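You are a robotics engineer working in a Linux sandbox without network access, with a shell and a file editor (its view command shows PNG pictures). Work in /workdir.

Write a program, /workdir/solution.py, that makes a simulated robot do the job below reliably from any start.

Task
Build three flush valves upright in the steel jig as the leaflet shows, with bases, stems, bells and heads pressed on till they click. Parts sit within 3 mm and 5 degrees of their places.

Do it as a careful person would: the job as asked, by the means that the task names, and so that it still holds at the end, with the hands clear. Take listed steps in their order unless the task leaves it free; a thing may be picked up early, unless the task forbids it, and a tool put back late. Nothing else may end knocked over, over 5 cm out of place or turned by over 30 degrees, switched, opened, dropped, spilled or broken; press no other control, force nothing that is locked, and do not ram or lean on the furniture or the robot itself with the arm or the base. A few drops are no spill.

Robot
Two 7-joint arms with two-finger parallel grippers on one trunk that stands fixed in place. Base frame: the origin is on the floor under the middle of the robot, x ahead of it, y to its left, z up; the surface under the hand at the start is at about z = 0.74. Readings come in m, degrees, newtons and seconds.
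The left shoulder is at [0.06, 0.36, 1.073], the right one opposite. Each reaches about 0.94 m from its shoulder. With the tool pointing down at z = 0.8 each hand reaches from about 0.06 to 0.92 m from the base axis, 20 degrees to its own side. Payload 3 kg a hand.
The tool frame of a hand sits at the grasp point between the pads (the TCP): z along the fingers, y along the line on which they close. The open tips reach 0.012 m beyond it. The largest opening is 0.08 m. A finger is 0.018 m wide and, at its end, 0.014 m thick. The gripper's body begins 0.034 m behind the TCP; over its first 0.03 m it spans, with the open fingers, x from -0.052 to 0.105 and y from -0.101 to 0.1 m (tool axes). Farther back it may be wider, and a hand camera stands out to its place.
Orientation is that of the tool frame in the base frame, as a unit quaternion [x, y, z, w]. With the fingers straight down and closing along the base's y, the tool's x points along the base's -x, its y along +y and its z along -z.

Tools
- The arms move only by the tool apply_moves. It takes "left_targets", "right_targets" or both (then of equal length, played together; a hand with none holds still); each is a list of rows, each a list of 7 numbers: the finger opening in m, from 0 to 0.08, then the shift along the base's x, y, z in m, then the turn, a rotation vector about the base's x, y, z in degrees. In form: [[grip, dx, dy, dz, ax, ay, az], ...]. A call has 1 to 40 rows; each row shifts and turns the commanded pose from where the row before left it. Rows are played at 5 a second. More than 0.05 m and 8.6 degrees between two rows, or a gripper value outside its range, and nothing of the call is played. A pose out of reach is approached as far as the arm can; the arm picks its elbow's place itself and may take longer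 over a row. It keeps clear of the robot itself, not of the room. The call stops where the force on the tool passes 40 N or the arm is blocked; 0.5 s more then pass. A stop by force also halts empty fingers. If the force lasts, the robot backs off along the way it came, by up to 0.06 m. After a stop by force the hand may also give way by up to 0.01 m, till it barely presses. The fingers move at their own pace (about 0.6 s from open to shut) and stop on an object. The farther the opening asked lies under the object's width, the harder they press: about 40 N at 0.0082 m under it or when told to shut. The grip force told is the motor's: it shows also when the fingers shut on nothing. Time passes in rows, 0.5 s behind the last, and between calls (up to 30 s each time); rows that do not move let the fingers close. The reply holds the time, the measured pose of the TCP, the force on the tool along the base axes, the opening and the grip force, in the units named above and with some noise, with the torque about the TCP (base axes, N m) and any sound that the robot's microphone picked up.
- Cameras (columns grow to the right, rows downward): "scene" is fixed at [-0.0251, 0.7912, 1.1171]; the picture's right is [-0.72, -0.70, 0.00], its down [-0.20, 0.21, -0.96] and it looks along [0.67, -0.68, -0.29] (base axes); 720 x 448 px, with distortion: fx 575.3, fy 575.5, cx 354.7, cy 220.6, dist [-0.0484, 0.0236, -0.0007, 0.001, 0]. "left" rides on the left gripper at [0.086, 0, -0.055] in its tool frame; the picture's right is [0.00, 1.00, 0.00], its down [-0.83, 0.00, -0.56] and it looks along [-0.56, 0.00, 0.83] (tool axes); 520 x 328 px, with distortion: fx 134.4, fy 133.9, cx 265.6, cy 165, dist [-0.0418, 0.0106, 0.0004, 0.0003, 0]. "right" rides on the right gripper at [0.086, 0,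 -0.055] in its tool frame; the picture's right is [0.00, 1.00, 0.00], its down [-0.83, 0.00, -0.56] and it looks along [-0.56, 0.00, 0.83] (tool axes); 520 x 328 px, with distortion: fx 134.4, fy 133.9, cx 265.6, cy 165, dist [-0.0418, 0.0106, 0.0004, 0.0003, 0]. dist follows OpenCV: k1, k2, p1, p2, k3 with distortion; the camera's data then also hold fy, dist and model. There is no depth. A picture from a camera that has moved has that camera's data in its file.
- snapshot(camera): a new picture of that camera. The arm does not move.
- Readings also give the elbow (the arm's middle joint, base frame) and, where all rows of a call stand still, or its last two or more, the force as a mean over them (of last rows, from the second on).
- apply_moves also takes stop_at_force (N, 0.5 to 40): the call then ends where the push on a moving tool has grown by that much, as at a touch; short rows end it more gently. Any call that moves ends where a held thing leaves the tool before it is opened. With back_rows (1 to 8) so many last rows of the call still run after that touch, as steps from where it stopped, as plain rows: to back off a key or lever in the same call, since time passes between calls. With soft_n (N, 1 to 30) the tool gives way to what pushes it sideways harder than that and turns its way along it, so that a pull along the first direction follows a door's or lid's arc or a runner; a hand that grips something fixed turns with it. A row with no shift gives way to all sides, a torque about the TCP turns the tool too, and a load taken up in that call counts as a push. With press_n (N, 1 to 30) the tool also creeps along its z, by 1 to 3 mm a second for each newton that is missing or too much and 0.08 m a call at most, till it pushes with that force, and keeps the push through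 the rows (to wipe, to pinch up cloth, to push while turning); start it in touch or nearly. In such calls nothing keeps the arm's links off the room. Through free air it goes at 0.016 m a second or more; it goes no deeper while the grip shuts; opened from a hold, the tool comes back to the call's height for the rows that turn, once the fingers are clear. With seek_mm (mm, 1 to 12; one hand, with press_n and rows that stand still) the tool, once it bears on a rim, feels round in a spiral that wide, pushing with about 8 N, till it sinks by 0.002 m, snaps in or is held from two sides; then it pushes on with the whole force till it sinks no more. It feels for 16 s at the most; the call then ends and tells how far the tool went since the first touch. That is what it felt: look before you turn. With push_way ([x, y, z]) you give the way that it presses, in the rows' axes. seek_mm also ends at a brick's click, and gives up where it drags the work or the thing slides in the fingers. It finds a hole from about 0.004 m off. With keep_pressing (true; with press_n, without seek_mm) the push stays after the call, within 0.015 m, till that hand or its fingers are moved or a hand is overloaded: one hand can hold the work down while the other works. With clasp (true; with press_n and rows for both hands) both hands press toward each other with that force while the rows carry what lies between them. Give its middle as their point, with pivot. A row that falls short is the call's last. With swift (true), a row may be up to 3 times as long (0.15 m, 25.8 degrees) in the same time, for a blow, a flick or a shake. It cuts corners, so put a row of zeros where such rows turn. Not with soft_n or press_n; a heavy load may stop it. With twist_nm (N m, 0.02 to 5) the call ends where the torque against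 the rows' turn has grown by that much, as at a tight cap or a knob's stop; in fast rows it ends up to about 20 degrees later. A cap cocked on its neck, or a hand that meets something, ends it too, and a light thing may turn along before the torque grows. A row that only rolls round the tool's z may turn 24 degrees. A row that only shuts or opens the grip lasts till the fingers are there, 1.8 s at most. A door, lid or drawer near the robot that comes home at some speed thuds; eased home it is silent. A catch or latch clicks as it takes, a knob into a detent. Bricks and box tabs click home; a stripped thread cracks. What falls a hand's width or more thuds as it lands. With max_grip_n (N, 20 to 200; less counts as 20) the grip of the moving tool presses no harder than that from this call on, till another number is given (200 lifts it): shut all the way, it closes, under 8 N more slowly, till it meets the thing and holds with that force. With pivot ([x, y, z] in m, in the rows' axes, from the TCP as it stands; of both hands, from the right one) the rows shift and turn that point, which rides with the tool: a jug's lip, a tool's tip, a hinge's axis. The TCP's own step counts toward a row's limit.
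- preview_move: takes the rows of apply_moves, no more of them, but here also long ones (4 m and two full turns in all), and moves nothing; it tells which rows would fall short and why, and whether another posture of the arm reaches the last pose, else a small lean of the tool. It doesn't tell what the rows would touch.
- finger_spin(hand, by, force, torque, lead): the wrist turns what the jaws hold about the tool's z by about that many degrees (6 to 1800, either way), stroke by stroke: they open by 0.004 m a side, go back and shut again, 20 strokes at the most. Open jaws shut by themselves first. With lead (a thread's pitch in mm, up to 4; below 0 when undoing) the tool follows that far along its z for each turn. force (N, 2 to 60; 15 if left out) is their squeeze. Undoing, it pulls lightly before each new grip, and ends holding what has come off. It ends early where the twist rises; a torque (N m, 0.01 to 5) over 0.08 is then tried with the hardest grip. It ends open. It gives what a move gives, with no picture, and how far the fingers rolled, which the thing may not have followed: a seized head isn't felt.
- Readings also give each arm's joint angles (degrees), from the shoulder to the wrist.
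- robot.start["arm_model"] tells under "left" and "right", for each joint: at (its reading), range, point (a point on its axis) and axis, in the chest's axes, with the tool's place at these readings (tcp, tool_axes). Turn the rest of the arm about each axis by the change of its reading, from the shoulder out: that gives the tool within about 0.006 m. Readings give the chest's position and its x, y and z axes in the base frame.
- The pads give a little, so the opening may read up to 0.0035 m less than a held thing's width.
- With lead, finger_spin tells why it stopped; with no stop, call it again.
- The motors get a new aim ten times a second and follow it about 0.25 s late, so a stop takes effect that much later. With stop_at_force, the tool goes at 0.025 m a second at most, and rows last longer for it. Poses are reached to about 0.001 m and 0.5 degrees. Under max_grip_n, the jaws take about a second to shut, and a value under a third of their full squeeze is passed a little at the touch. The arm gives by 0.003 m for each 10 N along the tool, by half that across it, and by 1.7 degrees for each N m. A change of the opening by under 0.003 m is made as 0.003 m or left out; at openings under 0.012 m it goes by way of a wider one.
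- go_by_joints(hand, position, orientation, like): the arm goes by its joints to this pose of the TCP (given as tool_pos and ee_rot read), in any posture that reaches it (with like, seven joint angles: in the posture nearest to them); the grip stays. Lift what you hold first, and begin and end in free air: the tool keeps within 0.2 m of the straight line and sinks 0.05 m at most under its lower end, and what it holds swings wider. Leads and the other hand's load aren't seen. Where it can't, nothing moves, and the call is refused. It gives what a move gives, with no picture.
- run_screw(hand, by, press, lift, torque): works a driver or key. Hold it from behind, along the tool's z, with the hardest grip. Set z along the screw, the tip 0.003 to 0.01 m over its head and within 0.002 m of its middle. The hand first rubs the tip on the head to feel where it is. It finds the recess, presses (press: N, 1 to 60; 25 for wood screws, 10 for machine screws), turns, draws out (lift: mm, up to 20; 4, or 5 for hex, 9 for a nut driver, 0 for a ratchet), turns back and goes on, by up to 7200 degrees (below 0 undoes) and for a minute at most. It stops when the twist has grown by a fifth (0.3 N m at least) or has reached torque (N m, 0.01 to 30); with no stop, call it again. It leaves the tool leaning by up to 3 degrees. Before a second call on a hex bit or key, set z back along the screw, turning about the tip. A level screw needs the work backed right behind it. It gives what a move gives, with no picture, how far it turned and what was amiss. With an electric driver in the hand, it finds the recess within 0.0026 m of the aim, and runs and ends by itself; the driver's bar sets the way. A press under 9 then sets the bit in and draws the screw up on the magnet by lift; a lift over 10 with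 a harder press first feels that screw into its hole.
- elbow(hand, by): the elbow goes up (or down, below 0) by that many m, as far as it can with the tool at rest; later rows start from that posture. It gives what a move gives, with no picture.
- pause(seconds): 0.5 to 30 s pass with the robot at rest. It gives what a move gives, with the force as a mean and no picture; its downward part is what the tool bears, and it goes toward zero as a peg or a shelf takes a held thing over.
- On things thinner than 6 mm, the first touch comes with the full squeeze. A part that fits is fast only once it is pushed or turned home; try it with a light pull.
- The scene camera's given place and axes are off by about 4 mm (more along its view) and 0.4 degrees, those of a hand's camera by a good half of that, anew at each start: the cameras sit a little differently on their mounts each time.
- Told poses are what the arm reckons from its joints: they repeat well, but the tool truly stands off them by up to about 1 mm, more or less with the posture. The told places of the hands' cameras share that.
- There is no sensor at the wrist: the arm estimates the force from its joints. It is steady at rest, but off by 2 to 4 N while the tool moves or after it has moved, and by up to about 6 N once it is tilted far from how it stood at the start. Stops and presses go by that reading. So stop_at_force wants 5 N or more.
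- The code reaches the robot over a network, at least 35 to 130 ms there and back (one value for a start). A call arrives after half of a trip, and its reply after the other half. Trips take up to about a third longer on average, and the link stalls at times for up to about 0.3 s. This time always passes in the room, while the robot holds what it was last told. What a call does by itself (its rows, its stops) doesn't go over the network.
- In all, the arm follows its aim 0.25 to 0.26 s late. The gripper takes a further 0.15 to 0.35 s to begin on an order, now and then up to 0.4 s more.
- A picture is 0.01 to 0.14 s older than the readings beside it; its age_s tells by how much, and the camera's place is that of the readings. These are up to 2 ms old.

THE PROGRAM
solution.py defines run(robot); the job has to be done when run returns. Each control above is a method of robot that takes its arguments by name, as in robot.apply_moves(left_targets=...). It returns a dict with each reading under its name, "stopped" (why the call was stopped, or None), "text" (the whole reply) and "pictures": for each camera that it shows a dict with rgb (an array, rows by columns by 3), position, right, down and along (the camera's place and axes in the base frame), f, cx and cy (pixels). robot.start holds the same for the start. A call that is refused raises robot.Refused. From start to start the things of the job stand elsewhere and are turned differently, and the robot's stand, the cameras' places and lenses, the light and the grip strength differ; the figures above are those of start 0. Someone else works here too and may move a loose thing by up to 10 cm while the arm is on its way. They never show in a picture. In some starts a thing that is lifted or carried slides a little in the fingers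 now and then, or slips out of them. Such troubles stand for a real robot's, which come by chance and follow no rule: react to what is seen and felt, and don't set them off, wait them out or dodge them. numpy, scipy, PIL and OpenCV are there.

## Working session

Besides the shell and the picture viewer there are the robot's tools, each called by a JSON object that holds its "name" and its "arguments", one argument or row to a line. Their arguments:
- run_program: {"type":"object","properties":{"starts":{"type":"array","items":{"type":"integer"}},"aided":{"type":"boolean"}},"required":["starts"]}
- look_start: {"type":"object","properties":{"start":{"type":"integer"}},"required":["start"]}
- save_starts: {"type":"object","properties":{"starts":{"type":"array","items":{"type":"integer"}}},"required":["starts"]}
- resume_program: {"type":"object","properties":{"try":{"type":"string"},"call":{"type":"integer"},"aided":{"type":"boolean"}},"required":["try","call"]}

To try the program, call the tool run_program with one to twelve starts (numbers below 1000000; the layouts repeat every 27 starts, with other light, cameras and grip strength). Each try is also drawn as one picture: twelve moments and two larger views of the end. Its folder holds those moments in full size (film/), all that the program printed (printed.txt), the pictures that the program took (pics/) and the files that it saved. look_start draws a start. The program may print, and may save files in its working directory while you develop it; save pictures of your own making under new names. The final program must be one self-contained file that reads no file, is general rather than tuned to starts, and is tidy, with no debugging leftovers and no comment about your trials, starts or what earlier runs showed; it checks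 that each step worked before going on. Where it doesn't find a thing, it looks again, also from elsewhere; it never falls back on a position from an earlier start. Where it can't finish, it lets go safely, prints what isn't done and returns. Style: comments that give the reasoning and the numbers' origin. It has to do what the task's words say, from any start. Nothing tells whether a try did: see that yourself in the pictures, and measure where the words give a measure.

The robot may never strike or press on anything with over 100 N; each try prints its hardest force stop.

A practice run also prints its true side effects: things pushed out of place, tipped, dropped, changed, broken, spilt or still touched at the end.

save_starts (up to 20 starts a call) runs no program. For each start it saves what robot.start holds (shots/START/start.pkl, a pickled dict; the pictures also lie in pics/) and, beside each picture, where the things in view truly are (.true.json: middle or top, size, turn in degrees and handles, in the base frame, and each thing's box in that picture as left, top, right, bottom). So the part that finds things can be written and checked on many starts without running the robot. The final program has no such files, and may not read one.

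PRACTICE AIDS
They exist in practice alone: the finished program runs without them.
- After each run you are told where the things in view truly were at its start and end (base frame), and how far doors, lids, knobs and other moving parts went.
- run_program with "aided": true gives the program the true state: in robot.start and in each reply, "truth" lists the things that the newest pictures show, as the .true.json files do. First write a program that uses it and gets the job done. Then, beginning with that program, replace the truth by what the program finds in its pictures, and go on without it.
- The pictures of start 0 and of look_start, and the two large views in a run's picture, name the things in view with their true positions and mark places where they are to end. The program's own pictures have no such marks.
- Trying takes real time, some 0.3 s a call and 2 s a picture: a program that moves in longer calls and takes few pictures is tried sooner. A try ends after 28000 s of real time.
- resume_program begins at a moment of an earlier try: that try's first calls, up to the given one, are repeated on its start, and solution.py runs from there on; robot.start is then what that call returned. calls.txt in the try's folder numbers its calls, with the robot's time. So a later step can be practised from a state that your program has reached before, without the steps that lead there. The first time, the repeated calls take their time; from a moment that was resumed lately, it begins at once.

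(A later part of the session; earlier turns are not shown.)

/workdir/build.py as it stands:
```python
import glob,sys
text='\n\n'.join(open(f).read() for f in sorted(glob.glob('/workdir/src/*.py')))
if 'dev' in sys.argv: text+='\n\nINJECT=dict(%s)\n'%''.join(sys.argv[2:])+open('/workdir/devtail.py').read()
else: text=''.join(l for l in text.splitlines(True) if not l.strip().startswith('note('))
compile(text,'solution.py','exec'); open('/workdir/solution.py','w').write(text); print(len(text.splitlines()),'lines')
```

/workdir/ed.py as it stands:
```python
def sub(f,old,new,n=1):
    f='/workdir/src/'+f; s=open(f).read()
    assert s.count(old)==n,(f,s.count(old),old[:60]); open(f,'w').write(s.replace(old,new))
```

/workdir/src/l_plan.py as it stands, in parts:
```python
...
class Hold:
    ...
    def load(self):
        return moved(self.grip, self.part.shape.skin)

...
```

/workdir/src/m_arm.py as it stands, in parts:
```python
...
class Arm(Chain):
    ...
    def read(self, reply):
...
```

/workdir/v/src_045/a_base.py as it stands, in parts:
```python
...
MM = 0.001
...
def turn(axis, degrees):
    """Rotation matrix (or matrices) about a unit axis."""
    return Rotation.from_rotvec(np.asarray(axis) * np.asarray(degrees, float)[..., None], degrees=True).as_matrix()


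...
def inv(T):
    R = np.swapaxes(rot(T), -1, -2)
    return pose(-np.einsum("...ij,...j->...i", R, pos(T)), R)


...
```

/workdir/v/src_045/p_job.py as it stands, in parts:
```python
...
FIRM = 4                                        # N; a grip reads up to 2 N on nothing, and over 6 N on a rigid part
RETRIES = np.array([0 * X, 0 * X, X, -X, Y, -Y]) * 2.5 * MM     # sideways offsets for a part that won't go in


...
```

```bash
cd /workdir; grep -E " (above|touch|press|HEARD|TROUBLE|inspect) " runs/045_start152/log.txt | grep -vE "seal|stem|bell|head" | sed 's/  */ /g' | cut -c1-110 | awk 'NR>=14 && NR<=75'
```

```text
448 touch base [ 0.7 -0.1 48.5] F [-2.8 -2.5 1.6] STOP
458 above base [-0. 0. 56.9] F [-3.1 -1.1 0.3] 
460 touch base [ 0.3 0. 48. ] F [-2.5 0.9 3. ] STOP
461 touch base [ 0.3 -0.5 48. ] F [-2.6 0. 3.8] STOP
468 above base [ 2.8 -0.1 56. ] F [-2.2 0.9 0.3] 
469 touch base [ 2.7 -0.5 48. ] F [-2.5 -0.3 2.2] STOP
470 touch base [ 2.7 -0.8 47.9] F [-3.2 -0.8 3.5] STOP
477 above base [-2.4 -0.2 55.8] F [-1.8 -0.7 -0.6] 
478 touch base [-1.1 -0.4 48. ] F [-3.1 -1. 0. ] STOP
480 touch base [-0.6 -0.5 47.8] F [-2.4 -0.8 -0.2] STOP
486 above base [ 0.3 3.4 55.4] F [-3.7 -0.5 -0.1] 
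488 touch base [ 1.1 3.1 48. ] F [-2.8 -0.2 2.1] STOP
489 touch base [ 1.1 2.9 48. ] F [-3. -0.3 2.3] STOP
496 above base [-0.6 -3.1 56.6] F [-3.3 0.7 0.3] 
500 touch base [-0.5 -3.1 0.5] F [-3.4 -0.6 1. ] STOP
503 HEARD apply snap
503 press base [ 0.2 -3.5 -0.7] F [-4.6 1.3 4.1] STOP
544 above base [-0. -0.4 55.8] F [-3.9 -1.1 1.5] 
546 touch base [-0. -0.5 48. ] F [-3.9 -0.3 2.7] STOP
547 touch base [-0.2 -0.7 47.9] F [-3.6 0. 3. ] STOP
559 above base [-0.5 -0.2 55.3] F [-2. -0.3 1.4] 
560 touch base [-0.4 -0.3 48.3] F [-2.8 0.7 1.3] STOP
561 touch base [-0. -0.5 48.2] F [-3.5 0.5 3.4] STOP
568 above base [ 2.8 0. 56. ] F [-4.2 -0.7 1.3] 
569 touch base [ 3.2 -0.2 48.6] F [-2.1 1. 1. ] STOP
571 touch base [ 3. -0.1 48.5] F [-2.5 0.4 2. ] STOP
578 above base [-2.4 -0.4 56.5] F [-2.2 0.5 1.5] 
579 touch base [-1.7 -0.4 48.5] F [-3.9 -0.7 1.3] STOP
580 touch base [-1.6 -0.2 48.4] F [-4.3 -0.5 1.4] STOP
586 above base [ 0.2 2.5 56.3] F [-2.9 -0.2 2.1] 
587 touch base [ 0.6 2.5 48.6] F [-2.7 1. 3.4] STOP
588 touch base [ 0.5 2.3 48.5] F [-3.4 -0.2 2. ] STOP
596 above base [ 0.4 -2.9 56.8] F [-3.3 1.5 0.1] 
599 touch base [ 0.9 -3.1 0.7] F [-3. -0.8 1.4] STOP
602 HEARD apply snap
602 press base [ 0.9 -3. -1.1] F [-5.1 1.2 4.3] STOP
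658 touch base [ 1.5 -0.1 -0.1] F [-0.5 0.4 -0.6] STOP
707 above base [-0.1 -0.1 55.1] F [-1.6 -1.2 -0.4] 
708 touch base [ 0. -0.6 47.7] F [-0.2 0.1 -1.4] STOP
709 touch base [ 0.5 -0.1 47.6] F [-0.8 -0.1 1. ] STOP
721 above base [-0.3 -0.1 55.6] F [-0.7 0.8 -0.8] 
725 touch base [0. 0.2 0.1] F [ 0.1 -0.6 0.3] STOP
728 press base [ 0.5 -0.5 -1.3] F [-1.3 -0.4 1.5] STOP
732 press base [ 0.7 -0.7 -1.6] F [-1.2 0.3 3.5] STOP
737 press base [ 0.7 -0.6 -1.6] F [1.1 1.1 1.1] STOP
744 above base [ 0.7 -0.5 6.5] F [-10.1 -1.8 1.1] 
746 touch base [ 0.6 -0.6 0.8] F [-0.7 -0.2 0.3] STOP
749 press base [ 0.2 -0.4 0.7] F [-3. 3.2 1.6] STOP
752 press base [ 0.6 -0.1 0.3] F [-4. 3.3 3.5] STOP
756 press base [ 0.7 -0.3 0.3] F [-5.4 2.3 2.7] STOP
763 above base [-1.1 0.2 9.4] F [ 6.4 -2.5 2.1] 
766 touch base [-0.4 0.4 1.4] F [-0.8 -2. -0.1] STOP
769 press base [-0.2 -0.6 1. ] F [ 0. -0.5 2.7] STOP
773 press base [-0.5 -0.5 0.7] F [-1.6 -0.2 1.6] STOP
778 press base [-0.2 -0.9 0.6] F [-0.1 -0.3 0. ] STOP
785 above base [-0.7 2.6 9. ] F [-5. -2.1 2. ] 
787 touch base [-0.9 1.4 2.2] F [-3.5 -4.6 -0.7] STOP
791 press base [ 0.6 -0.8 0.7] F [-1.1 -0.6 -0.7] STOP
794 press base [ 0.6 -1.4 0.6] F [-1.6 -0.3 3.6] STOP
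800 press base [ 0.8 -2.1 0.5] F [-1.4 -0.5 0.9] STOP
807 above base [ 0.4 -2.1 8.4] F [-0.7 3.6 -1.5] 
809 touch base [ 1.2 -2.8 2.4] F [-0.8 1.4 -1.4] STOP
```

```bash
cd /workdir; grep -E " (survey|sight|held|inspect|grip|seen) " runs/045_start152/log.txt | awk '$1<730' | sed 's/  */ /g' | cut -c1-170 | tail -42; head -3 runs/045_start152/log.txt | cut -c1-250
```

```text
464 held #35 base sup 0.59/231 [ 0.2 0.1 -0.1 -0. -0.1 -0. ] err[-0.7 -2.1 0.1]/0 W
464 sight sup 0.42/100 [0.6 0.1] | held [-0.4 0. 0.2 0. -0. 0.1] err[-0.6 -2.2 -0.3]/0 [ 0.8 -1. -0.7]
474 held #36 base sup 0.62/230 [ 0.3 0. -0.9 -0. -0.3 -0. ] err[-1. -2.4 -0. ]/1 W
474 sight sup 0.43/100 [0.6 0.1] | held [-0.2 0. 0. 0. -0. 0. ] err[-1. -2.5 -0.2]/1 [ 0.5 -0.9 -0.7]
483 held #37 base sup 0.56/225 [-0.4 -0.1 -2. -0. -1.4 0. ] err[ 0.1 -2.1 -0.1]/2 W
483 sight sup 0.43/99 [0.6 0.1] | held [-0.5 -0.1 -0.2 0. -0.5 0. ] err[ 0.2 -2.1 -0.5]/2 [ 0.7 -1. -0.7]
492 held #38 base sup 0.58/229 [ 0.5 0. -0.9 -0. -0.4 -0. ] err[ 0.2 -2.5 -0.5]/1 W
492 sight sup 0.44/100 [0.7 0.1] | held [-0.1 0.2 -0.2 -0. -0.2 -0.1] err[ 0.1 -2.6 -0.6]/1 [ 0.6 -0.9 -0.7]
515 seen #39 base sup 0.77 0.77/137 [ 1. -1.7 -0.1 0. -0. -0. ] err[ 0.2 -1.6 2. ]/0 
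520 seen #40 base sup 0.76 0.69/132 [ 1. -1.7 -0.2 0. -0. -0. ] err[ 0.2 -1.7 1.8]/0 
523 seen #41 base sup 0.77 0.73/136 [ 1. -1.7 -0.3 0. -0. -0. ] err[ 0.2 -1.7 1.7]/0 
530 grip gap 66.8 34.6 [-0.2 -0.6 0.5 0.1 0. -0. ] [-3.5 1.6 3.6]
533 held #42 base sup 0.78/108 [-1.1 1.3 0.5 -0.1 -0.1 -0.3] err[ 0.8 -1. -0.4]/0 L 
538 held #43 base sup 0.80/107 [ 0. 0.9 0.7 -0. 0. -0.1] err[-0.7 -2.3 0.2]/0 L 
541 held #44 base sup 0.81/110 [0. 0. 0.3 0. 0.2 0. ] err[-0.5 -1.9 -0.3]/0 
541 sight sup 0.00/0 [0. 0.] | held [-0.1 -0.1 0.2 0. 0.1 0.1] err[-0.5 -1.9 -0.4]/0
556 held #45 base sup 0.61/217 [ 0.1 -0.1 0.6 0. 0.2 0. ] err[-0.3 -2.1 -0.5]/0 0.60@2 W
556 sight sup 0.66/76 [-0.5 0.3] | held [ 0.4 -0.4 -0.1 0. 0. 0.2] err[-0.3 -1.8 -0.1]/0 [ 1.1 -1.6 -0.6]
564 held #46 base sup 0.61/215 [-0.4 0.1 -0.8 -0. -0.5 -0. ] err[ 0.4 -2.6 -0.3]/1 W
564 sight sup 0.65/79 [-0.3 0.3] | held [ 0.4 -0.1 -0.6 0. -0.3 0.2] err[ 0.1 -2.5 0.1]/1 [ 0.9 -1.6 -0.5]
574 held #47 base sup 0.61/214 [-0.1 0.2 -0. -0. 0. -0. ] err[-0.5 -2.1 0.3]/0 W
574 sight sup 0.65/74 [-0.4 0.2] | held [ 0.3 0.2 -0. -0. 0.1 -0. ] err[-0.5 -2.3 0.6]/0 [ 1. -1.7 -0.5]
584 held #48 base sup 0.58/215 [-0.4 -0.1 -0.1 0. -0.4 0. ] err[ 0.1 -2.3 -0.3]/1 0.55@2 0.54@2 W
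584 sight sup 0.65/78 [-0.4 0.2] | held [ 0.1 -0.4 0.1 0. -0. 0.2] err[ 0.2 -2.1 -0.2]/1 [ 0.9 -1.8 -0.6]
592 held #49 base sup 0.61/210 [-0.3 -0.1 -0.3 0. -0.2 0. ] err[-0.2 -2.5 -0.7]/1 W
592 sight sup 0.65/76 [-0.3 0.2] | held [ 0.3 -0.2 -0.1 -0. 0.1 -0. ] err[-0.3 -2.3 -0.3]/1 [ 0.9 -1.7 -0.5]
626 seen #50 base sup 0.68 0.68/105 [-1.4 -3.1 -0.5 -0.5 -0.2 -0. ] err[-1. -1.8 -0.3]/174 L *0.33@4
632 seen #51 base sup 0.72 0.68/96 [-1.2 -3.2 -0.8 -0.7 -0.1 -0. ] err[-0.8 -2. -0.6]/174 L 
634 seen #52 base sup 0.73 0.70/108 [-1.1 -3.2 -1.3 -0.6 0. -0. ] err[-0.8 -2. -1.1]/174 L *0.41@4
640 grip gap 46.0 34.7 [ 0.2 -0.2 -0.1 0.1 0.4 -0.2] [-1.2 -0.7 -3.4]
644 held #53 base sup 0.57/51 [-0.4 1. -0.6 0. -0.2 0.1] err[-1.4 -0.8 -0.7]/174 L 0.53@3 
653 held #54 base sup 0.64/53 [-0.3 0. -0. -0. -0.3 -0. ] err[-1.1 -1.3 0.7]/73 
672 seen #56 base sup 0.69 0.69/130 [ 0.6 -0.2 -0. 0.1 0.1 0.1] err[-0.1 -2.2 0.1]/72 
678 seen #57 base sup 0.70 0.71/138 [ 0.1 -0.2 -0.1 -0. 0.1 -0.1] err[-0.5 -2.1 -0. ]/72 
680 seen #58 base sup 0.71 0.69/144 [-0.1 -0.2 -0.1 -0. 0. -0.1] err[-0.8 -2. -0.1]/72 
691 grip gap 66.6 34.8 [-0.1 -0.7 0.4 0. 0.1 0.1] [-2.1 -0.3 0.5]
694 held #59 base sup 0.63/127 [ 1. 2.8 4.3 -0.7 0.2 -0. ] err[-0.9 -1.4 0.6]/72 L *0.32@4 
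702 held #60 base sup 0.61/129 [-2.1 -1.4 0.7 0.7 -0.9 0. ] err[ 0.9 -1.6 0. ]/1 L 
705 held #61 base sup 0.61/130 [-0.3 -0.2 -0.1 0.1 -0. 0. ] err[ 1.5 -1.6 -0.2]/0 
705 sight sup 0.59/72 [ 0.3 -0.1] | held [-0. -0.3 0. 0. 0.1 0. ] err[ 1.2 -1.7 -0.2]/0
720 held #62 base sup 0.49/237 [ 7.1 0.1 -1.8 0.1 4. 0.1] err[ 0.4 -0.4 1.1]/3 L *0.40@4 0.47@2 0.47@2 W
720 sight sup 0.61/214 [ 0.4 -0.2] | held [-1. 0.3 0.6 -0.2 -0.2 0. ] err[ 0.7 -1.1 0.4]/3 [1.1 0.8 0.6]
25 furniture left mat sup 0.74/475 [-0.  -0.5 -0.3]
79 furniture right mat sup 0.72/498 [0. 0. 0.]
129 survey [] 18 jig [ 740.7 -139.2] [ 0.1 -0.2  0.4 -0.2 -0.   0. ] [ 0.1  0.   0.9 -0.2  0.   0. ]
```

```bash
cd /workdir; cat src/d_view.py src/e_fit.py
```

```text
# ---------------------------------------------------------------- pictures

class Mount:
    """What is learnt about one camera: how it really sits, which hue the bench has in its pictures, and how much
    support a true part gets in them."""

    def __init__(self, mm, degrees):
        self.doubt = doubt_of((mm, mm, 2 * mm), [degrees] * 3)
        self.expected = self.error = np.zeros(6)
        self.bench, self.clarity = [], 0.6

    def loosened(self):
        """A copy that may shift by what one arm's reckoning differs from the other's."""
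        other = copy.copy(self)
        other.expected, other.doubt = self.error, doubt_of([1.5] * 3, [0.1] * 3)
        return other

    def align(self, views, pads):
        """The dark pads stand still in all pictures of an open hand. How far they show from where they should,
        at `pads` in the camera's frame, tells how the camera sits to the fingers."""
        grey, pixels = np.median([view.rgb.mean(2) for view in views], 0), views[0].lens(pads)
        found = pixels.copy()
        for u, _ in itertools.product(found, range(3)):
            column, row = np.round(u).astype(int) - [19, 22]
            window = grey[row:row + 45, column:column + 39]
            dark, light = np.percentile(window, [10, 60])
            weight = np.clip((light - window) / (light - dark) * 2.5 - 0.75, 0, 1)
            blobs = ndimage.label(weight > 0)[0]
            weight *= blobs == np.argmax(np.bincount(blobs.ravel(), weight.ravel()))
            u[:] = np.add(ndimage.center_of_mass(weight)[::-1], [column, row])
        J = np.column_stack([(views[0].lens(carry(inv(twist(d)), pads)) - pixels).ravel() for d in np.eye(6) * 1e-4]) / 1e-4
        self.doubt = self.doubt + J.T @ J / 0.25 ** 2           # a blob's middle is good to a quarter of a pixel
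        self.expected = self.error = np.linalg.solve(self.doubt, J.T @ (found - pixels).ravel() / 0.25 ** 2)


class View:
    """One picture, with the place it was taken from. `gap` is the finger opening, for a camera on a hand."""

    def __init__(self, picture, mount, gap=None):
        self.mount = mount
        axes = np.array([picture[k] for k in ("right", "down", "along")]).T
        self.told = pose(picture["position"], Rotation.from_matrix(axes).as_matrix())
        self.focal = np.array([picture["f"], picture.get("fy", picture["f"])])
        self.centre = np.array([picture["cx"], picture["cy"]])
        self.dist = picture.get("dist", np.zeros(5))
        self.rgb = np.asarray(picture["rgb"])
        self.open = np.zeros(self.rgb.shape[:2], np.uint8)
        self.open[3:-3, 3:-3] = 1
        if gap is not None:
            self.blank_hand(gap)
        # This mix of the colours ignores shade, is the same for the green bench and the blue mats, and 0.12 higher for grey.
        self.hue = np.log(cv2.GaussianBlur(self.rgb.astype(np.float32), (0, 0), 0.8) + 4) @ np.float32([0.95, -0.63, -0.32])
        green = (self.rgb[::4, ::4] @ [-1.0, 2.0, -1.0])[self.open[::4, ::4] > 0]
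        mount.bench.append(np.median(self.hue[::4, ::4][self.open[::4, ::4] > 0][green >= np.percentile(green, 92)]))

    def blank_hand(self, gap):
        """Leave out the palm, which fills the picture's lower edge, and the fingers."""
        self.open[int(self.centre[1] + 0.72 * self.focal[1]):] = 0
        for block in fingers(gap):
            hull = cv2.convexHull(self.lens(carry(inv(CAMERA), block.corners)).astype(np.int32))
            cv2.fillConvexPoly(self.open, hull, 0)
            cv2.polylines(self.open, [hull], True, 0, 9)

    @property
    def pose(self):
        return self.told @ twist(self.mount.error)

    @property
    def eye(self):
        return pos(self.pose)

    def lens(self, q):
        """Pixels of points given in the camera's frame."""
        depth = np.maximum(q[..., 2], 1e-3)
        x, y = q[..., 0] / depth, q[..., 1] / depth
        k1, k2, p1, p2, k3 = self.dist
        r = np.minimum(x * x + y * y, 6)
        g = 1 + r * (k1 + r * (k2 + r * k3))
        return np.stack([x * g + 2 * p1 * x * y + p2 * (r + 2 * x * x), y * g + 2 * p2 * x * y + p1 * (r + 2 * y * y)], -1) * self.focal + self.centre

    def project(self, points):
        """Points in the camera's frame, their pixels, the flat index of these, and whether the picture shows them."""
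        T = self.pose
        q = (points - pos(T)) @ rot(T)
        pixels = self.lens(q)
        rows, columns = self.open.shape
        index = (np.clip(pixels[..., 1], 0, rows - 1) + 0.5).astype(int) * columns + (np.clip(pixels[..., 0], 0, columns - 1) + 0.5).astype(int)
        return q, pixels, index, (q[..., 2] > 0.02) & (self.open.ravel()[index] > 0)

    def across(self, q, pixels, tangents):
        """The direction in the picture that crosses each edge."""
        t = unit(self.lens(q + 1e-4 * tangents @ rot(self.pose)) - pixels)
        return np.stack([-t[..., 1], t[..., 0]], -1)

    def edges(self):
        """Edge strength at twice the resolution, as a vector of twice the edge's angle, and third the grain there.

        Projected on an expected direction, such vectors give zero on average for clutter and noise. They are taken
        in linear light, in which the lens has blurred the edges; else dark things would seem thinner than they are."""
        light = ((self.rgb.astype(np.float32) + 4) / 100) ** 2.2
        light = cv2.GaussianBlur(cv2.resize(light, None, fx=2, fy=2, interpolation=cv2.INTER_CUBIC), (0, 0), 0.9)
        gx, gy = cv2.Sobel(light, -1, 1, 0), cv2.Sobel(light, -1, 0, 1)
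        vectors = cv2.GaussianBlur(np.dstack([(gx * gx - gy * gy).sum(2), 2 * (gx * gy).sum(2)]), (0, 0), 0.7)
        size, level = np.sqrt(np.hypot(vectors[..., 0], vectors[..., 1])) + 1e-9, np.maximum(light.mean(2), 0.005) ** 0.77
        return np.dstack([vectors / size[..., None], level * (2 * np.percentile((size / level)[::4, ::4], 30) + 0.1)])

    def rough_edges(self):
        """The same, with all clear edges alike and smeared over a few pixels, for searching."""
        level = self.edges[..., :2] / (3 * self.edges[..., 2] + norm(self.edges[..., :2]))[..., None]
        return cv2.GaussianBlur(cv2.resize(level, None, fx=0.5, fy=0.5, interpolation=cv2.INTER_AREA), (0, 0), 1.5).reshape(-1, 2)

    def inland(self):
        """For each pixel, how far it is from the nearest one that shows bare bench or mat."""
        bare = cv2.medianBlur(((self.hue < np.median(self.mount.bench) + 0.055) & (self.open > 0)).astype(np.uint8), 3)
        _, labels, stats, _ = cv2.connectedComponentsWithStats(bare)
        bare[stats[labels, cv2.CC_STAT_AREA] < 300] = 0             # glimpses through a bore or a loop
        return cv2.distanceTransform(1 - bare, cv2.DIST_L2, 5).ravel()

    def room(self, points):
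        """Radius of the largest ball at each point that would cover no bare bench; infinite where the point isn't shown."""
        q, _, index, shown = self.project(points)
        return np.where(shown, self.inland[index] * q[..., 2] / self.focal[0], np.inf)

    def measure(self, points, tangents, reach):
        """For each model edge: how many pixels off the picture has it, how strong it is, and how a shift would move it."""
        q, pixels, _, shown = self.project(points)
        n = self.across(q, pixels, tangents)
        scale = self.focal[0] / np.maximum(q[:, 2], 0.02)
        width = np.clip(reach * scale, 1.5, 9)
        steps = np.linspace(-1, 1, 19)
        taps = (2 * (pixels[:, None] + (width[:, None] * steps)[..., None] * n[:, None]) + 0.5).astype(np.float32)
        found = cv2.remap(self.edges, taps, None, cv2.INTER_CUBIC)
        response, grain = dot(found[..., :2], doubled(n)[:, None]), np.maximum(found[:, 1:-1, 2], 1e-3)
        before, here, after = response[:, :-2], response[:, 1:-1], response[:, 2:]
        peaks = np.where((here >= before) & (here > after), np.maximum(here, 0) / grain, 0)
        i, k = np.arange(len(q)), np.argmax(peaks / (peaks + 4) * np.exp(-steps[1:-1] ** 2), 1)
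        a, b, c = before[i, k], here[i, k], after[i, k]
        offset = width * (steps[k + 1] + (a - c) / np.minimum(a - 2 * b + c, -1e-9) / 18 * (peaks[i, k] > 0))
        slope = scale[:, None] * np.column_stack([n, -dot(n, q[:, :2]) * scale / self.focal[0]])
        return offset, peaks[i, k] * shown, slope, q, width


def doubled(n):
    return np.stack([n[..., 0] ** 2 - n[..., 1] ** 2, 2 * n[..., 0] * n[..., 1]], -1)


CAMERA = pose([0.086, 0, -0.055], frame([-0.56, 0, 0.83], Y))       # in the tool's frame, from the task
PADS = np.array([[4.5, -42.6, -1], [4.5, 43, -1]]) * MM             # the middles of what it sees of the wide open pads


def fingers(gap):
    """Pad, shank and root of both fingers, as boxes in the tool's frame."""
    g = gap / 2 / MM
    spans = [(9, g, g + 14, -10, 12), (10, g + 4, g + 23, -21, -10), (11, g + 2, g + 27, -37, -21)]
    return [Block((-x, min(s * a, s * b), z0), (x, max(s * a, s * b), z1)) for x, a, b, z0, z1 in spans for s in (-1, 1)]


def hand_shape(gap):
    """The gripper, as far as it can hide things from the other arm's camera."""
    return Shape("hand", fingers(gap) + [Block((-25, -100, -113), (25, 100, -37))], 50)
# ---------------------------------------------------------------- fitting shapes to pictures

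def doubt_of(shifts, turns, axes=np.eye(3), lever=np.zeros(3)):
    """How far a fit may stray, in mm and degrees along these axes, as the stiffness of a spring that holds it.

    The spring acts `lever` away from the thing's middle."""
    frames = block_diag(axes, axes)
    frames[3:, :3] = np.cross(lever, axes.T).T
    return frames @ np.diag(np.r_[np.multiply(shifts, MM), np.radians(turns)] ** -2.0) @ frames.T


FREE = doubt_of((20, 20, 20), (17, 17, 17))
STANDING = doubt_of((50, 50, 0.01), (0.001, 0.001, 12))


def visible_edges(thing, views, others=(), thin=1):
    """For each view that shows the thing: the view, and the unhidden edge points and tangents in the thing's frame."""
    eyes = np.array([view.eye for view in views])
    points, tangents, normals, faces = thing.shape.outline(thing.local(eyes), [view.focal[0] for view in views], thin)
    for view, p, face in zip(views, points, faces):
        face &= view.project(carry(thing.pose, p))[3]
    which = np.nonzero(faces)
    starts, seen = carry(thing.pose, points[which] + 1.2 * MM * normals[which]), np.ones(len(which[0]), bool)
    for other in [thing] + [o for o in others if o is not thing]:
        seen[seen] = ~other.hides(starts[seen], eyes[which[0][seen]])
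    faces[which] = seen
    return [(view, p[f], t[f]) for view, p, t, f in zip(views, points, tangents, faces) if f.sum() > 5]


def fit(things, views, others=(), reaches=(8, 4, 2), doubt=FREE, mounts=(), thin=1, strayed=np.zeros(6)):
    """Move the things (and the cameras on these mounts) till their edges lie on those in the pictures.

    Each stage looks for edges within its reach in mm and takes a few robust Gauss-Newton steps.
    `strayed` is how far the things begin from where they are expected."""
    count = 6 * (len(things) + len(mounts))
    slot = {id(x): slice(6 * i, 6 * i + 6) for i, x in enumerate([*things, *mounts])}
    stiffness = block_diag(*np.broadcast_to(doubt, (len(things), 6, 6)), *[m.doubt for m in mounts])
    state = np.concatenate([strayed] * len(things) + [m.error - m.expected for m in mounts])
    for reach in reaches:
        edges = [visible_edges(thing, views, others, thin) for thing in things]
        for _ in range(3):
            H, b = stiffness.copy(), -stiffness @ state
            for thing, seen in zip(things, edges):
                for view, points, tangents in seen:
                    points = carry(thing.pose, points)
                    offset, strength, slope, q, width = view.measure(points, tangents @ rot(thing.pose).T, reach * MM)
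                    J = np.zeros((len(q), count))
                    g = slope @ rot(view.pose).T
                    J[:, slot[id(thing)]] = np.hstack([g, np.cross(points - thing.middle, g)])
                    if id(view.mount) in slot:
                        J[:, slot[id(view.mount)]] = -np.hstack([slope, np.cross(q, slope)])
                    # An edge is good to half a pixel and the model to 0.7 mm; neighbouring points err alike.
                    variance = 4 * (0.25 + (0.7 * MM * norm(slope)) ** 2)
                    weight = strength ** 2 / (strength ** 2 + 4) / (1 + (offset / (0.35 * width)) ** 2) ** 2 / variance
                    H += J.T @ (J * weight[:, None])
                    b += J.T @ (weight * offset)
            for thing in things:
                if thing.shape.round:           # the pictures say nothing about a spin about its own axis
                    spin = np.r_[0, 0, 0, axis(thing.pose)]
                    H[slot[id(thing)], slot[id(thing)]] += 1e8 * np.outer(spin, spin)
            step = np.linalg.solve(H, b)
            state += step
            for thing in things:
                thing.pose = about(thing.middle, twist(step[slot[id(thing)]])) @ thing.pose
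            for mount in mounts:
                mount.error = mount.expected + state[slot[id(mount)]]
    for thing, seen in zip(things, edges):
        thing.support, thing.seen = support(thing, seen)


def support(thing, edges):
    """The share of a thing's visible edges that the pictures bear out, and how many points that rests on."""
    hits = [np.zeros(0)]
    for view, points, tangents in edges:
        offset, strength, slope, _, _ = view.measure(carry(thing.pose, points), tangents @ rot(thing.pose).T, 2 * MM)
        hits.append(strength ** 2 / (strength ** 2 + 1.5) * np.exp(-0.5 * offset ** 2 / (0.4 + (0.6 * MM * norm(slope)) ** 2)))
    hits = np.concatenate(hits)
    return hits.sum() / (len(hits) + 10), len(hits)


def scan(shape, poses, views, thin=3):
    """A rough score for each of many poses: how well the shape's outline agrees with the pictures' edges."""
    total, count = np.zeros(len(poses)), np.full(len(poses), 30.0)
    for view, i in itertools.product(views, range(0, len(poses), 500)):
        T = poses[i:i + 500]
        points, tangents, _, faces = shape.outline(carry(inv(T), view.eye[None])[:, 0], view.focal[0], thin)
        which = np.nonzero(faces)
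        q, pixels, index, shown = view.project(carry(T, points)[which])
        n = view.across(q, pixels, (tangents @ np.swapaxes(rot(T), 1, 2))[which])
        total[i:i + 500] += np.bincount(which[0], dot(view.rough_edges[index], doubled(n)) * shown, len(T))
        count[i:i + 500] += np.bincount(which[0], shown, len(T))
    return total / count
```

```bash
cd /workdir; export OMP_NUM_THREADS=1; cat > t50.py <<'E'
import pickle,glob,sys,re,numpy as np
np.set_printoptions(precision=1,suppress=True,linewidth=200)
for d in sorted(glob.glob('runs/0%s_start*'%sys.argv[1])):
    P=sorted(glob.glob(d+'/s[0-9]*.pkl'))
    if not P: continue
    out={}
    for f in P:
        s=pickle.load(open(f,'rb')); J=[T for n,T in s['world'] if n=='jig']
        if not J: continue
        J=J[0]; names=[n for n,T in s['world']]; nb=names.count('base')-[n for n,T in s['loose']].count('base')
        for t in s['truth']:
            for k,y in enumerate((110,0,-110)):
                c=(J@[0,y/1e3,0,1])[:3]; e=(np.array(t['centre'])-c)*1e3
                if np.hypot(*e[:2])<6:
                    if 'washer' in t['name'] and e[2]<66 and nb==0: out['w',k]=e-[0,0,61]
                    if 'base' in t['name'] and e[2]<60: out['b',k]=e[:2]
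    log=open(d+'/log.txt').read()
    print(d[5:],'W',*[out.get(('w',k)) for k in range(3)],'B',*[out.get(('b',k)) for k in range(3)],'tries',*[len(re.findall(' above %s '%n,log)) for n in('base','stem','bell','head')])
E
python t50.py '3[46]'; python t50.py '4[15]'; grep -E " (sight|inspect|above|touch) " runs/045_start152/log.txt | awk '$1<450' | sed 's/  */ /g' | cut -c1-150
```

```text
034_start109 W [-0.3 -0.4  0. ] [-0.4  0.6  0. ] [ 0.6 -0.4  0. ] B [0.7 0.6] [-0.4 -0.4] [0.6 0.6] tries 3 3 3 4
034_start110 W [-1.8  0.6  1. ] [ 0.3 -1.4 -0. ] [ 0.3  0.6 -0. ] B [ 0.2 -0.4] [1.3 0.6] [ 1.3 -0.4] tries 3 3 3 3
034_start111 W [0.3 0.7 0. ] [0.1 0.7 0. ] [ 0.9 -0.3  0. ] B [1.3 0.7] [0.1 0.7] [ 0.9 -0.3] tries 3 3 3 2
034_start112 W [1.4 0.5 0. ] [0.4 0.5 0. ] [0.4 0.5 0. ] B [0.4 0.5] [0.4 1.5] [0.4 0.5] tries 6 3 3 3
034_start113 W [-0.5 -0.5  0. ] [-0.6  0.5  0. ] [0.3 0.5 0. ] B [-0.5  0.5] [ 0.4 -0.5] [ 0.3 -0.5] tries 3 3 3 3
034_start114 W [-1.9  0.4  0. ] [0.2 0.4 0. ] [-0.7  0.4  0. ] B [-0.9  1.4] [-0.8  1.4] [-0.7  0.4] tries 3 4 3 7
036_start115 W [ 0.9 -0.1  0. ] [-0.  -0.1  0. ] [ 1.1 -1.1  0. ] B [ 0.9 -0.1] [ 2.  -0.1] [ 1.1 -0.1] tries 3 3 3 4
036_start116 W [ 0.6 -0.4  0. ] [-0.4 -1.4  0. ] [ 0.6 -0.4  0. ] B [-0.4 -0.4] [-0.4  0.6] [ 0.6 -0.4] tries 3 3 3 3
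036_start117 W [-0.2  0.1  0. ] [-0.1  0.1  0. ] [ 1.  -0.9  0. ] B [0.8 0.1] [-0.1  0.1] [ 1.  -0.9] tries 3 3 3 3
036_start118 W [ 1.2 -0.8  0. ] [ 1.1 -0.8  0. ] [ 1.9 -0.8  0. ] B [ 1.2 -0.8] [ 1.1 -1.8] [ 0.9 -0.8] tries 3 2 2 3
036_start119 W [-0.   0.8  0. ] [ 2.  -1.2  1. ] [ 0.  -0.2  0. ] B [ 1.  -0.2] [ 1.  -0.2] [ 0.  -0.2] tries 4 3 3 3
036_start120 W [-0.2 -0.2  0. ] [-0.1  0.8  0. ] [1.1 0.8 0. ] B [ 0.8 -0.2] [ 0.9 -0.2] [ 1.1 -0.2] tries 3 3 3 3
041_start122 W [-0.5  0.2  0. ] [0.6 0.2 0. ] [0.6 0.2 0. ] B [0.5 0.2] [-0.4  0.2] [-0.4  0.2] tries 3 3 3 3
041_start123 W [ 0.6 -0.2  0. ] [0.6 0.8 0. ] [0.5 0.8 0. ] B [-0.4  0.8] [ 0.6 -0.2] [-0.5 -0.2] tries 3 3 3 3
041_start124 W None None [-1.1  0.8  0. ] B None None None tries 28 0 0 0
041_start125 W [-0.3  0.8  0. ] [-1.2 -0.2  0. ] [-1.2  0.8  0. ] B [ 0.7 -0.2] [-0.2 -0.2] [0.8 0.8] tries 10 2 2 2
041_start126 W [-0.3 -0.6  0. ] [-0.3  0.4  0. ] [-0.3  0.4  0. ] B [-0.3  0.4] [ 0.7 -0.6] [ 0.7 -0.6] tries 3 3 4 3
041_start145 W [0.4 0.6 0. ] [0.3 0.6 0. ] [0.2 0.6 0. ] B [ 0.4 -0.4] [ 0.3 -0.4] [0.2 0.6] tries 3 2 2 3
045_start133 W [ 0.1 -1.2  0. ] [ 0.2 -0.2  0. ] [ 0.3 -0.2  0. ] B None [ 0.2 -0.2] [ 1.3 -1.2] tries 2 2 2 2
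045_start134 W [1.1 2.  1. ] [0. 1. 0.] [-1. -2.  1.] B [1.1 0. ] [0. 1.] [0. 0.] tries 3 4 3 5
045_start151 W [-1.4 -0.1  0. ] [-0.3 -0.1  0. ] [ 0.7 -0.1  0. ] B [-0.4 -0.1] [-1.3 -0.1] [-0.3 -1.1] tries 3 3 3 3
045_start152 W [ 0.5 -2.8  1. ] [-1.7 -0.8  0. ] [-0.9 -0.8  0. ] B None [ 0.3 -0.8] [-0.9 -1.8] tries 72 2 2 2
166 sight sup 0.59/116 [-0.4 0.7] | held [-0.4 0.3 0.3 -0.1 -0.3 -0. ] err[ 1.5 1.6 -0.1]/0
168 above washer [ 0.1 0.3 12. ] F [-1.1 0.3 -1.7] 
170 touch washer [-0.2 -0.6 2.2] F [-0.5 -0.8 -0.3] STOP
183 inspect #6 washer sup 0.67/114 [-1.3 -1.5 2.2] tilt 0.0 err[-0.4 -0.2 2.7]/0
211 sight sup 0.52/179 [0.3 0.6] | held [-0.2 -0.1 0.2 -0. -0.3 -0. ] err[1.1 1.1 0.7]/0
213 above washer [-0.2 0.1 11.8] F [-0.3 -1.2 -1.6] 
215 touch washer [0.3 0.1 2.9] F [-0.4 -2.5 0.4] STOP
225 inspect #12 washer sup 0.65/114 [-1.5 -1.1 2.1] tilt 0.0 err[0.2 0.2 2.7]/0
326 sight sup 0.71/87 [-0.1 0.7] | held [-1.2 0.1 1. 0. -0.5 -0. ] err[-0.1 3.9 -1.2]/179
328 above washer [-0.2 -0. 11.8] F [-1.6 0.3 -0.8] 
331 touch washer [0.3 0.1 0.7] F [-1.3 -1.4 -0.3] STOP
343 inspect #22 washer sup 0.73/92 [ 1.1 -1.9 0.1] tilt 0.0 err[ 0.7 1.1 -0.4]/178
444 sight sup 0.00/0 [0. 0.] | held [ 0.1 -0.3 0. 0. 0.1 0.2] err[-0.4 -1.7 -0.6]/1
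446 above base [-0.2 0.1 55.2] F [-2.4 0.4 -0.3] 
447 touch base [ 0. -0. 48.5] F [-3.2 -0.9 1.9] STOP
448 touch base [ 0.7 -0.1 48.5] F [-2.8 -2.5 1.6] STOP
```

```bash
cd /workdir; export OMP_NUM_THREADS=1; ls runs/045_start152/d0[0-2]*; python - <<'E'
import pickle,cv2,numpy as np
ims=[]
for n in (3,10,18,20,6,22):
    s=pickle.load(open('runs/045_start152/s%03d.pkl'%n,'rb')); v=s['views'][-1]; im=cv2.imdecode(v['png'],1)[:,:,::-1]
    T=s['things'][0][1]; q=np.linalg.inv(v['told'])@T[:,3]; u=(q[:2]/q[2]*v['focal']+v['centre']).astype(int)
    im=cv2.copyMakeBorder(im,80,80,80,80,cv2.BORDER_CONSTANT)[u[1]+20:u[1]+140,u[0]+10:u[0]+150]
    im=(255*(im/255.)**.6).astype(np.uint8)
    ims.append(cv2.putText(cv2.resize(im,None,fx=3,fy=3,interpolation=cv2.INTER_CUBIC),str(n),(5,25),0,.8,(0,0,255),2))
cv2.imwrite('v/a.png',np.vstack([np.hstack(ims[:3]),np.hstack(ims[3:])]))
E
```

```text
runs/045_start152/d001_seen.jpg
runs/045_start152/d002_seen.jpg
runs/045_start152/d003_held.jpg
runs/045_start152/d004_held.jpg
runs/045_start152/d005_held.jpg
runs/045_start152/d006_inspect.jpg
runs/045_start152/d007_seen.jpg
runs/045_start152/d008_seen.jpg
runs/045_start152/d009_held.jpg
runs/045_start152/d010_held.jpg
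runs/045_start152/d011_held.jpg
runs/045_start152/d012_inspect.jpg
runs/045_start152/d013_seen.jpg
runs/045_start152/d014_seen.jpg
runs/045_start152/d015_held.jpg
runs/045_start152/d016_review.jpg
runs/045_start152/d017_seen.jpg
runs/045_start152/d018_seen.jpg
runs/045_start152/d019_held.jpg
runs/045_start152/d020_held.jpg
runs/045_start152/d021_held.jpg
runs/045_start152/d022_inspect.jpg
runs/045_start152/d023_seen.jpg
runs/045_start152/d024_seen.jpg
runs/045_start152/d025_seen.jpg
runs/045_start152/d026_held.jpg
runs/045_start152/d027_review.jpg
runs/045_start152/d028_seen.jpg
runs/045_start152/d029_seen.jpg
```

View /workdir/v/a.png

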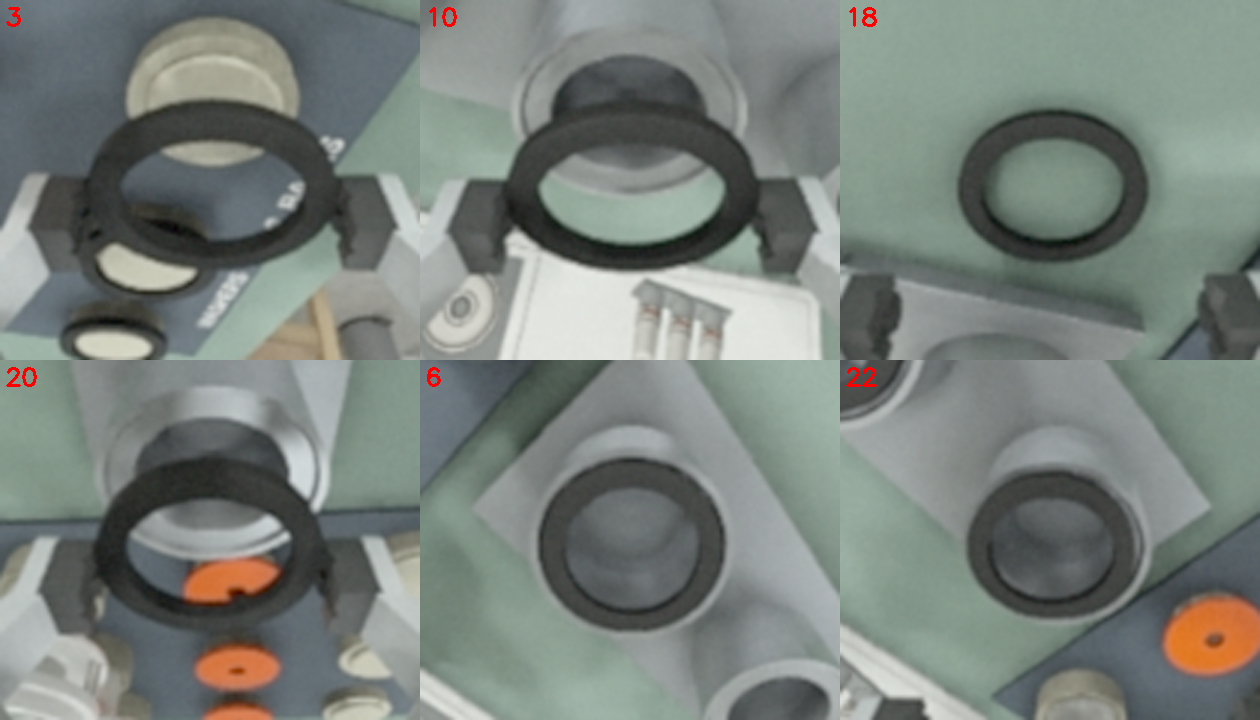

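```bash
cd /workdir; export OMP_NUM_THREADS=1; python - <<'E'
from ed import sub
sub('p_job.py','''RETRIES = np.array([0 * X, 0 * X, X, -X, Y, -Y]) * 2.5 * MM     # sideways offsets for a part that won't go in
''','''RETRIES = [0 * X, 0 * X, *turn(Z, [90, 270, 30, 210, 150, 330]) @ X * 3 * MM]        # offsets for a part that won't go in; seats forgive 2 mm
''')
E
python build.py dev; python names.py
```

```text
2272 lines
undefined set()
unused {'face'}
```

{"name": "run_program", "arguments": {
  "starts": [162,163,164,165,166,167,168,169,170,171,173,174],
  "aided": true
}}

```text
start 162: the simulator could not run this start; take another

start 163: the simulator could not run this start; take another

start 164: the program ran to its end; ended at 1909 s after 1047 calls; force stops 0; side effects: none; picture: runs/046_start164/film.png
truly, at the start (base frame, m): outlet washer middle [0.417, 0.327, 0.759], turned -90.0 degrees; disc seal middle [0.519, 0.327, 0.76], turned -90.0 degrees; outlet washer middle [0.417, 0.23, 0.759], turned -90.0 degrees; disc seal middle [0.519, 0.23, 0.76], turned -90.0 degrees; outlet washer middle [0.417, 0.133, 0.759], turned -90.0 degrees; disc seal middle [0.519, 0.133, 0.76], turned -90.0 degrees; outlet base middle [0.625, 0.327, 0.787], turned -90.0 degrees; overflow stem middle [0.714, -0.358, 0.764], turned 33.0 degrees; valve bell middle [0.519, -0.313, 0.805], turned -90.0 degrees; lifting head middle [0.419, -0.143, 0.754], turned -18.0 degrees; outlet base middle [0.625, 0.23, 0.787], turned -65.0 degrees; overflow stem middle [0.631, -0.41, 0.866], turned -90.0 degrees; valve bell middle [0.519, -0.41, 0.805], turned -50.0 degrees; lifting head middle [0.351, -0.305, 0.758], turned -10.0 degrees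; outlet base middle [0.625, 0.133, 0.787], turned -40.0 degrees; overflow stem middle [0.654, -0.548, 0.764], turned -99.0 degrees
truly, at the end (base frame, m): disc seal middle [0.539, 0.02, 0.812], turned -180.0 degrees; disc seal middle [0.539, -0.09, 0.812], turned -100.0 degrees; outlet washer middle [0.541, -0.199, 0.801], turned -110.0 degrees; disc seal middle [0.541, -0.199, 0.812], turned -121.0 degrees; outlet base middle [0.54, 0.02, 0.797], turned -179.0 degrees; overflow stem middle [0.541, -0.199, 0.928], turned -126.0 degrees; valve bell middle [0.541, -0.199, 0.89], turned -90.0 degrees; lifting head middle [0.539, -0.106, 1.034], turned -90.0 degrees; outlet base middle [0.54, -0.09, 0.797], turned -126.0 degrees; overflow stem middle [0.539, 0.02, 0.928], turned -48.0 degrees; valve bell middle [0.54, -0.09, 0.89], turned 149.0 degrees; lifting head middle [0.539, 0.004, 1.034], turned -91.0 degrees; outlet base middle [0.541, -0.199, 0.797], turned -51.0 degrees; overflow stem middle [0.539, -0.09, 0.928], turned -70.0 degrees; valve bell middle [0.54, 0.02, 0.89], turned 108.0 degrees; lifting head middle [0.542, -0.216, 1.034], turned -89.0 degrees
Not this time: the stem slipped out of the fingers.
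All three valves are built.

start 165: the simulator could not run this start; take another

start 166: the program ran to its end; ended at 1277 s after 781 calls; force stops 0; side effects: none; picture: runs/046_start166/film.png
truly, at the start (base frame, m): outlet washer middle [0.412, 0.324, 0.759], turned -87.0 degrees; disc seal middle [0.514, 0.329, 0.76], turned -87.0 degrees; outlet washer middle [0.417, 0.227, 0.759], turned -87.0 degrees; disc seal middle [0.519, 0.232, 0.76], turned -87.0 degrees; outlet washer middle [0.423, 0.13, 0.759], turned -87.0 degrees; disc seal middle [0.524, 0.135, 0.76], turned -87.0 degrees; outlet base middle [0.62, 0.335, 0.787], turned -87.0 degrees; overflow stem middle [0.631, -0.313, 0.866], turned -90.0 degrees; valve bell middle [0.362, -0.176, 0.776], turned -159.0 degrees; lifting head middle [0.37, -0.322, 0.76], turned -142.0 degrees; outlet base middle [0.625, 0.238, 0.787], turned -62.0 degrees; overflow stem middle [0.494, -0.47, 0.769], turned -134.0 degrees; valve bell middle [0.519, -0.41, 0.805], turned -50.0 degrees; lifting head middle [0.368, -0.407, 0.76], turned -148.0 degrees; outlet base middle [0.63, 0.141, 0.787], turned -37.0 degrees; overflow stem middle [0.834, -0.545, 0.764], turned -58.0 degrees
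truly, at the end (base frame, m): outlet washer middle [0.54, 0.02, 0.801], turned -116.0 degrees; disc seal middle [0.539, 0.021, 0.812], turned 172.0 degrees; outlet washer middle [0.54, -0.089, 0.801], turned -128.0 degrees; disc seal middle [0.54, -0.089, 0.812], turned -99.0 degrees; outlet washer middle [0.541, -0.199, 0.801], turned -67.0 degrees; disc seal middle [0.54, -0.199, 0.812], turned -117.0 degrees; outlet base middle [0.54, 0.02, 0.797], turned -177.0 degrees; overflow stem middle [0.539, 0.021, 0.928], turned -113.0 degrees; valve bell middle [0.54, 0.02, 0.89], turned 50.0 degrees; lifting head middle [0.539, 0.004, 1.034], turned -90.0 degrees; outlet base middle [0.54, -0.089, 0.797], turned -83.0 degrees; overflow stem middle [0.54, -0.199, 0.928], turned -90.0 degrees; valve bell middle [0.541, -0.199, 0.89], turned -60.0 degrees; lifting head middle [0.54, -0.215, 1.034], turned -90.0 degrees; outlet base middle [0.541, -0.199, 0.797], turned -67.0 degrees; overflow stem middle [0.54, -0.089, 0.928], turned -8.0 degrees
All three valves are built.

start 167: the simulator could not run this start; take another

start 168: the simulator could not run this start; take another

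start 169: the simulator could not run this start; take another

start 170: the simulator could not run this start; take another

start 171: the program ran to its end; ended at 1414 s after 850 calls; force stops 0; side effects: none; picture: runs/046_start171/film.png
truly, at the start (base frame, m): outlet washer middle [0.519, 0.286, 0.759], turned -91.0 degrees; disc seal middle [0.621, 0.285, 0.76], turned -91.0 degrees; outlet washer middle [0.517, 0.189, 0.759], turned -91.0 degrees; disc seal middle [0.619, 0.188, 0.76], turned -91.0 degrees; outlet washer middle [0.516, 0.092, 0.759], turned -91.0 degrees; disc seal middle [0.618, 0.091, 0.76], turned -91.0 degrees; outlet base middle [0.727, 0.283, 0.787], turned -91.0 degrees; overflow stem middle [0.728, -0.368, 0.866], turned -91.0 degrees; valve bell middle [0.616, -0.367, 0.805], turned -91.0 degrees; lifting head middle [0.485, -0.32, 0.76], turned 84.0 degrees; outlet base middle [0.725, 0.186, 0.787], turned -66.0 degrees; overflow stem middle [0.922, -0.452, 0.763], turned -73.0 degrees; valve bell middle [0.615, -0.464, 0.805], turned -51.0 degrees; lifting head middle [0.488, -0.479, 0.76], turned -29.0 degrees; outlet base middle [0.724, 0.089, 0.787], turned -41.0 degrees; overflow stem middle [0.669, -0.68, 0.765], turned 140.0 degrees
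truly, at the end (base frame, m): disc seal middle [0.64, -0.03, 0.812], turned -141.0 degrees; disc seal middle [0.639, -0.14, 0.812], turned -58.0 degrees; outlet washer middle [0.64, -0.03, 0.801], turned -141.0 degrees; disc seal middle [0.64, -0.249, 0.812], turned -140.0 degrees; outlet base middle [0.64, -0.03, 0.797], turned -172.0 degrees; overflow stem middle [0.64, -0.03, 0.928], turned -61.0 degrees; valve bell middle [0.641, -0.25, 0.89], turned -81.0 degrees; lifting head middle [0.64, -0.266, 1.034], turned -91.0 degrees; outlet base middle [0.639, -0.139, 0.797], turned -105.0 degrees; overflow stem middle [0.64, -0.249, 0.928], turned -3.0 degrees; valve bell middle [0.639, -0.139, 0.89], turned -150.0 degrees; lifting head middle [0.639, -0.156, 1.034], turned -89.0 degrees; outlet base middle [0.641, -0.25, 0.797], turned -91.0 degrees; overflow stem middle [0.639, -0.14, 0.928], turned 33.0 degrees; valve bell middle [0.64, -0.03, 0.89], turned -61.0 degrees; lifting head middle [0.64, -0.047, 1.034], turned -90.0 degrees
All three valves are built.

start 173: the program ran to its end; ended at 1299 s after 814 calls; force stops 0; side effects: none; picture: runs/046_start173/film.png
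truly, at the start (base frame, m): outlet washer middle [0.411, 0.423, 0.759], turned -87.0 degrees; disc seal middle [0.512, 0.428, 0.76], turned -87.0 degrees; outlet washer middle [0.416, 0.326, 0.759], turned -87.0 degrees; disc seal middle [0.518, 0.332, 0.76], turned -87.0 degrees; outlet washer middle [0.422, 0.229, 0.759], turned -87.0 degrees; disc seal middle [0.524, 0.235, 0.76], turned -87.0 degrees; outlet base middle [0.618, 0.434, 0.787], turned -87.0 degrees; overflow stem middle [0.631, -0.213, 0.866], turned -90.0 degrees; valve bell middle [0.409, -0.023, 0.776], turned 122.0 degrees; lifting head middle [0.353, -0.216, 0.76], turned 136.0 degrees; outlet base middle [0.624, 0.338, 0.787], turned -62.0 degrees; overflow stem middle [0.732, -0.3, 0.764], turned 72.0 degrees; valve bell middle [0.519, -0.31, 0.805], turned -50.0 degrees; lifting head middle [0.338, -0.387, 0.756], turned 111.0 degrees; outlet base middle [0.629, 0.241, 0.787], turned -37.0 degrees; overflow stem middle [0.645, -0.464, 0.767], turned -106.0 degrees
truly, at the end (base frame, m): disc seal middle [0.54, 0.12, 0.812], turned -69.0 degrees; disc seal middle [0.538, 0.01, 0.812], turned 164.0 degrees; disc seal middle [0.539, -0.1, 0.812], turned 177.0 degrees; outlet base middle [0.539, -0.1, 0.797], turned 173.0 degrees; overflow stem middle [0.54, 0.12, 0.928], turned -68.0 degrees; valve bell middle [0.539, 0.12, 0.89], turned 45.0 degrees; lifting head middle [0.539, -0.006, 1.034], turned -90.0 degrees; outlet base middle [0.54, 0.01, 0.797], turned -142.0 degrees; overflow stem middle [0.539, 0.01, 0.928], turned -59.0 degrees; valve bell middle [0.54, 0.01, 0.89], turned 0.0 degrees; lifting head middle [0.539, -0.116, 1.034], turned -90.0 degrees; outlet base middle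 [0.539, 0.12, 0.797], turned -37.0 degrees; overflow stem middle [0.539, -0.1, 0.928], turned -51.0 degrees; valve bell middle [0.539, -0.1, 0.89], turned -39.0 degrees; lifting head middle [0.54, 0.104, 1.034], turned -90.0 degrees
Not this time: the bell lies otherwise than planned for.
All three valves are built.

start 174: the simulator could not run this start; take another
```

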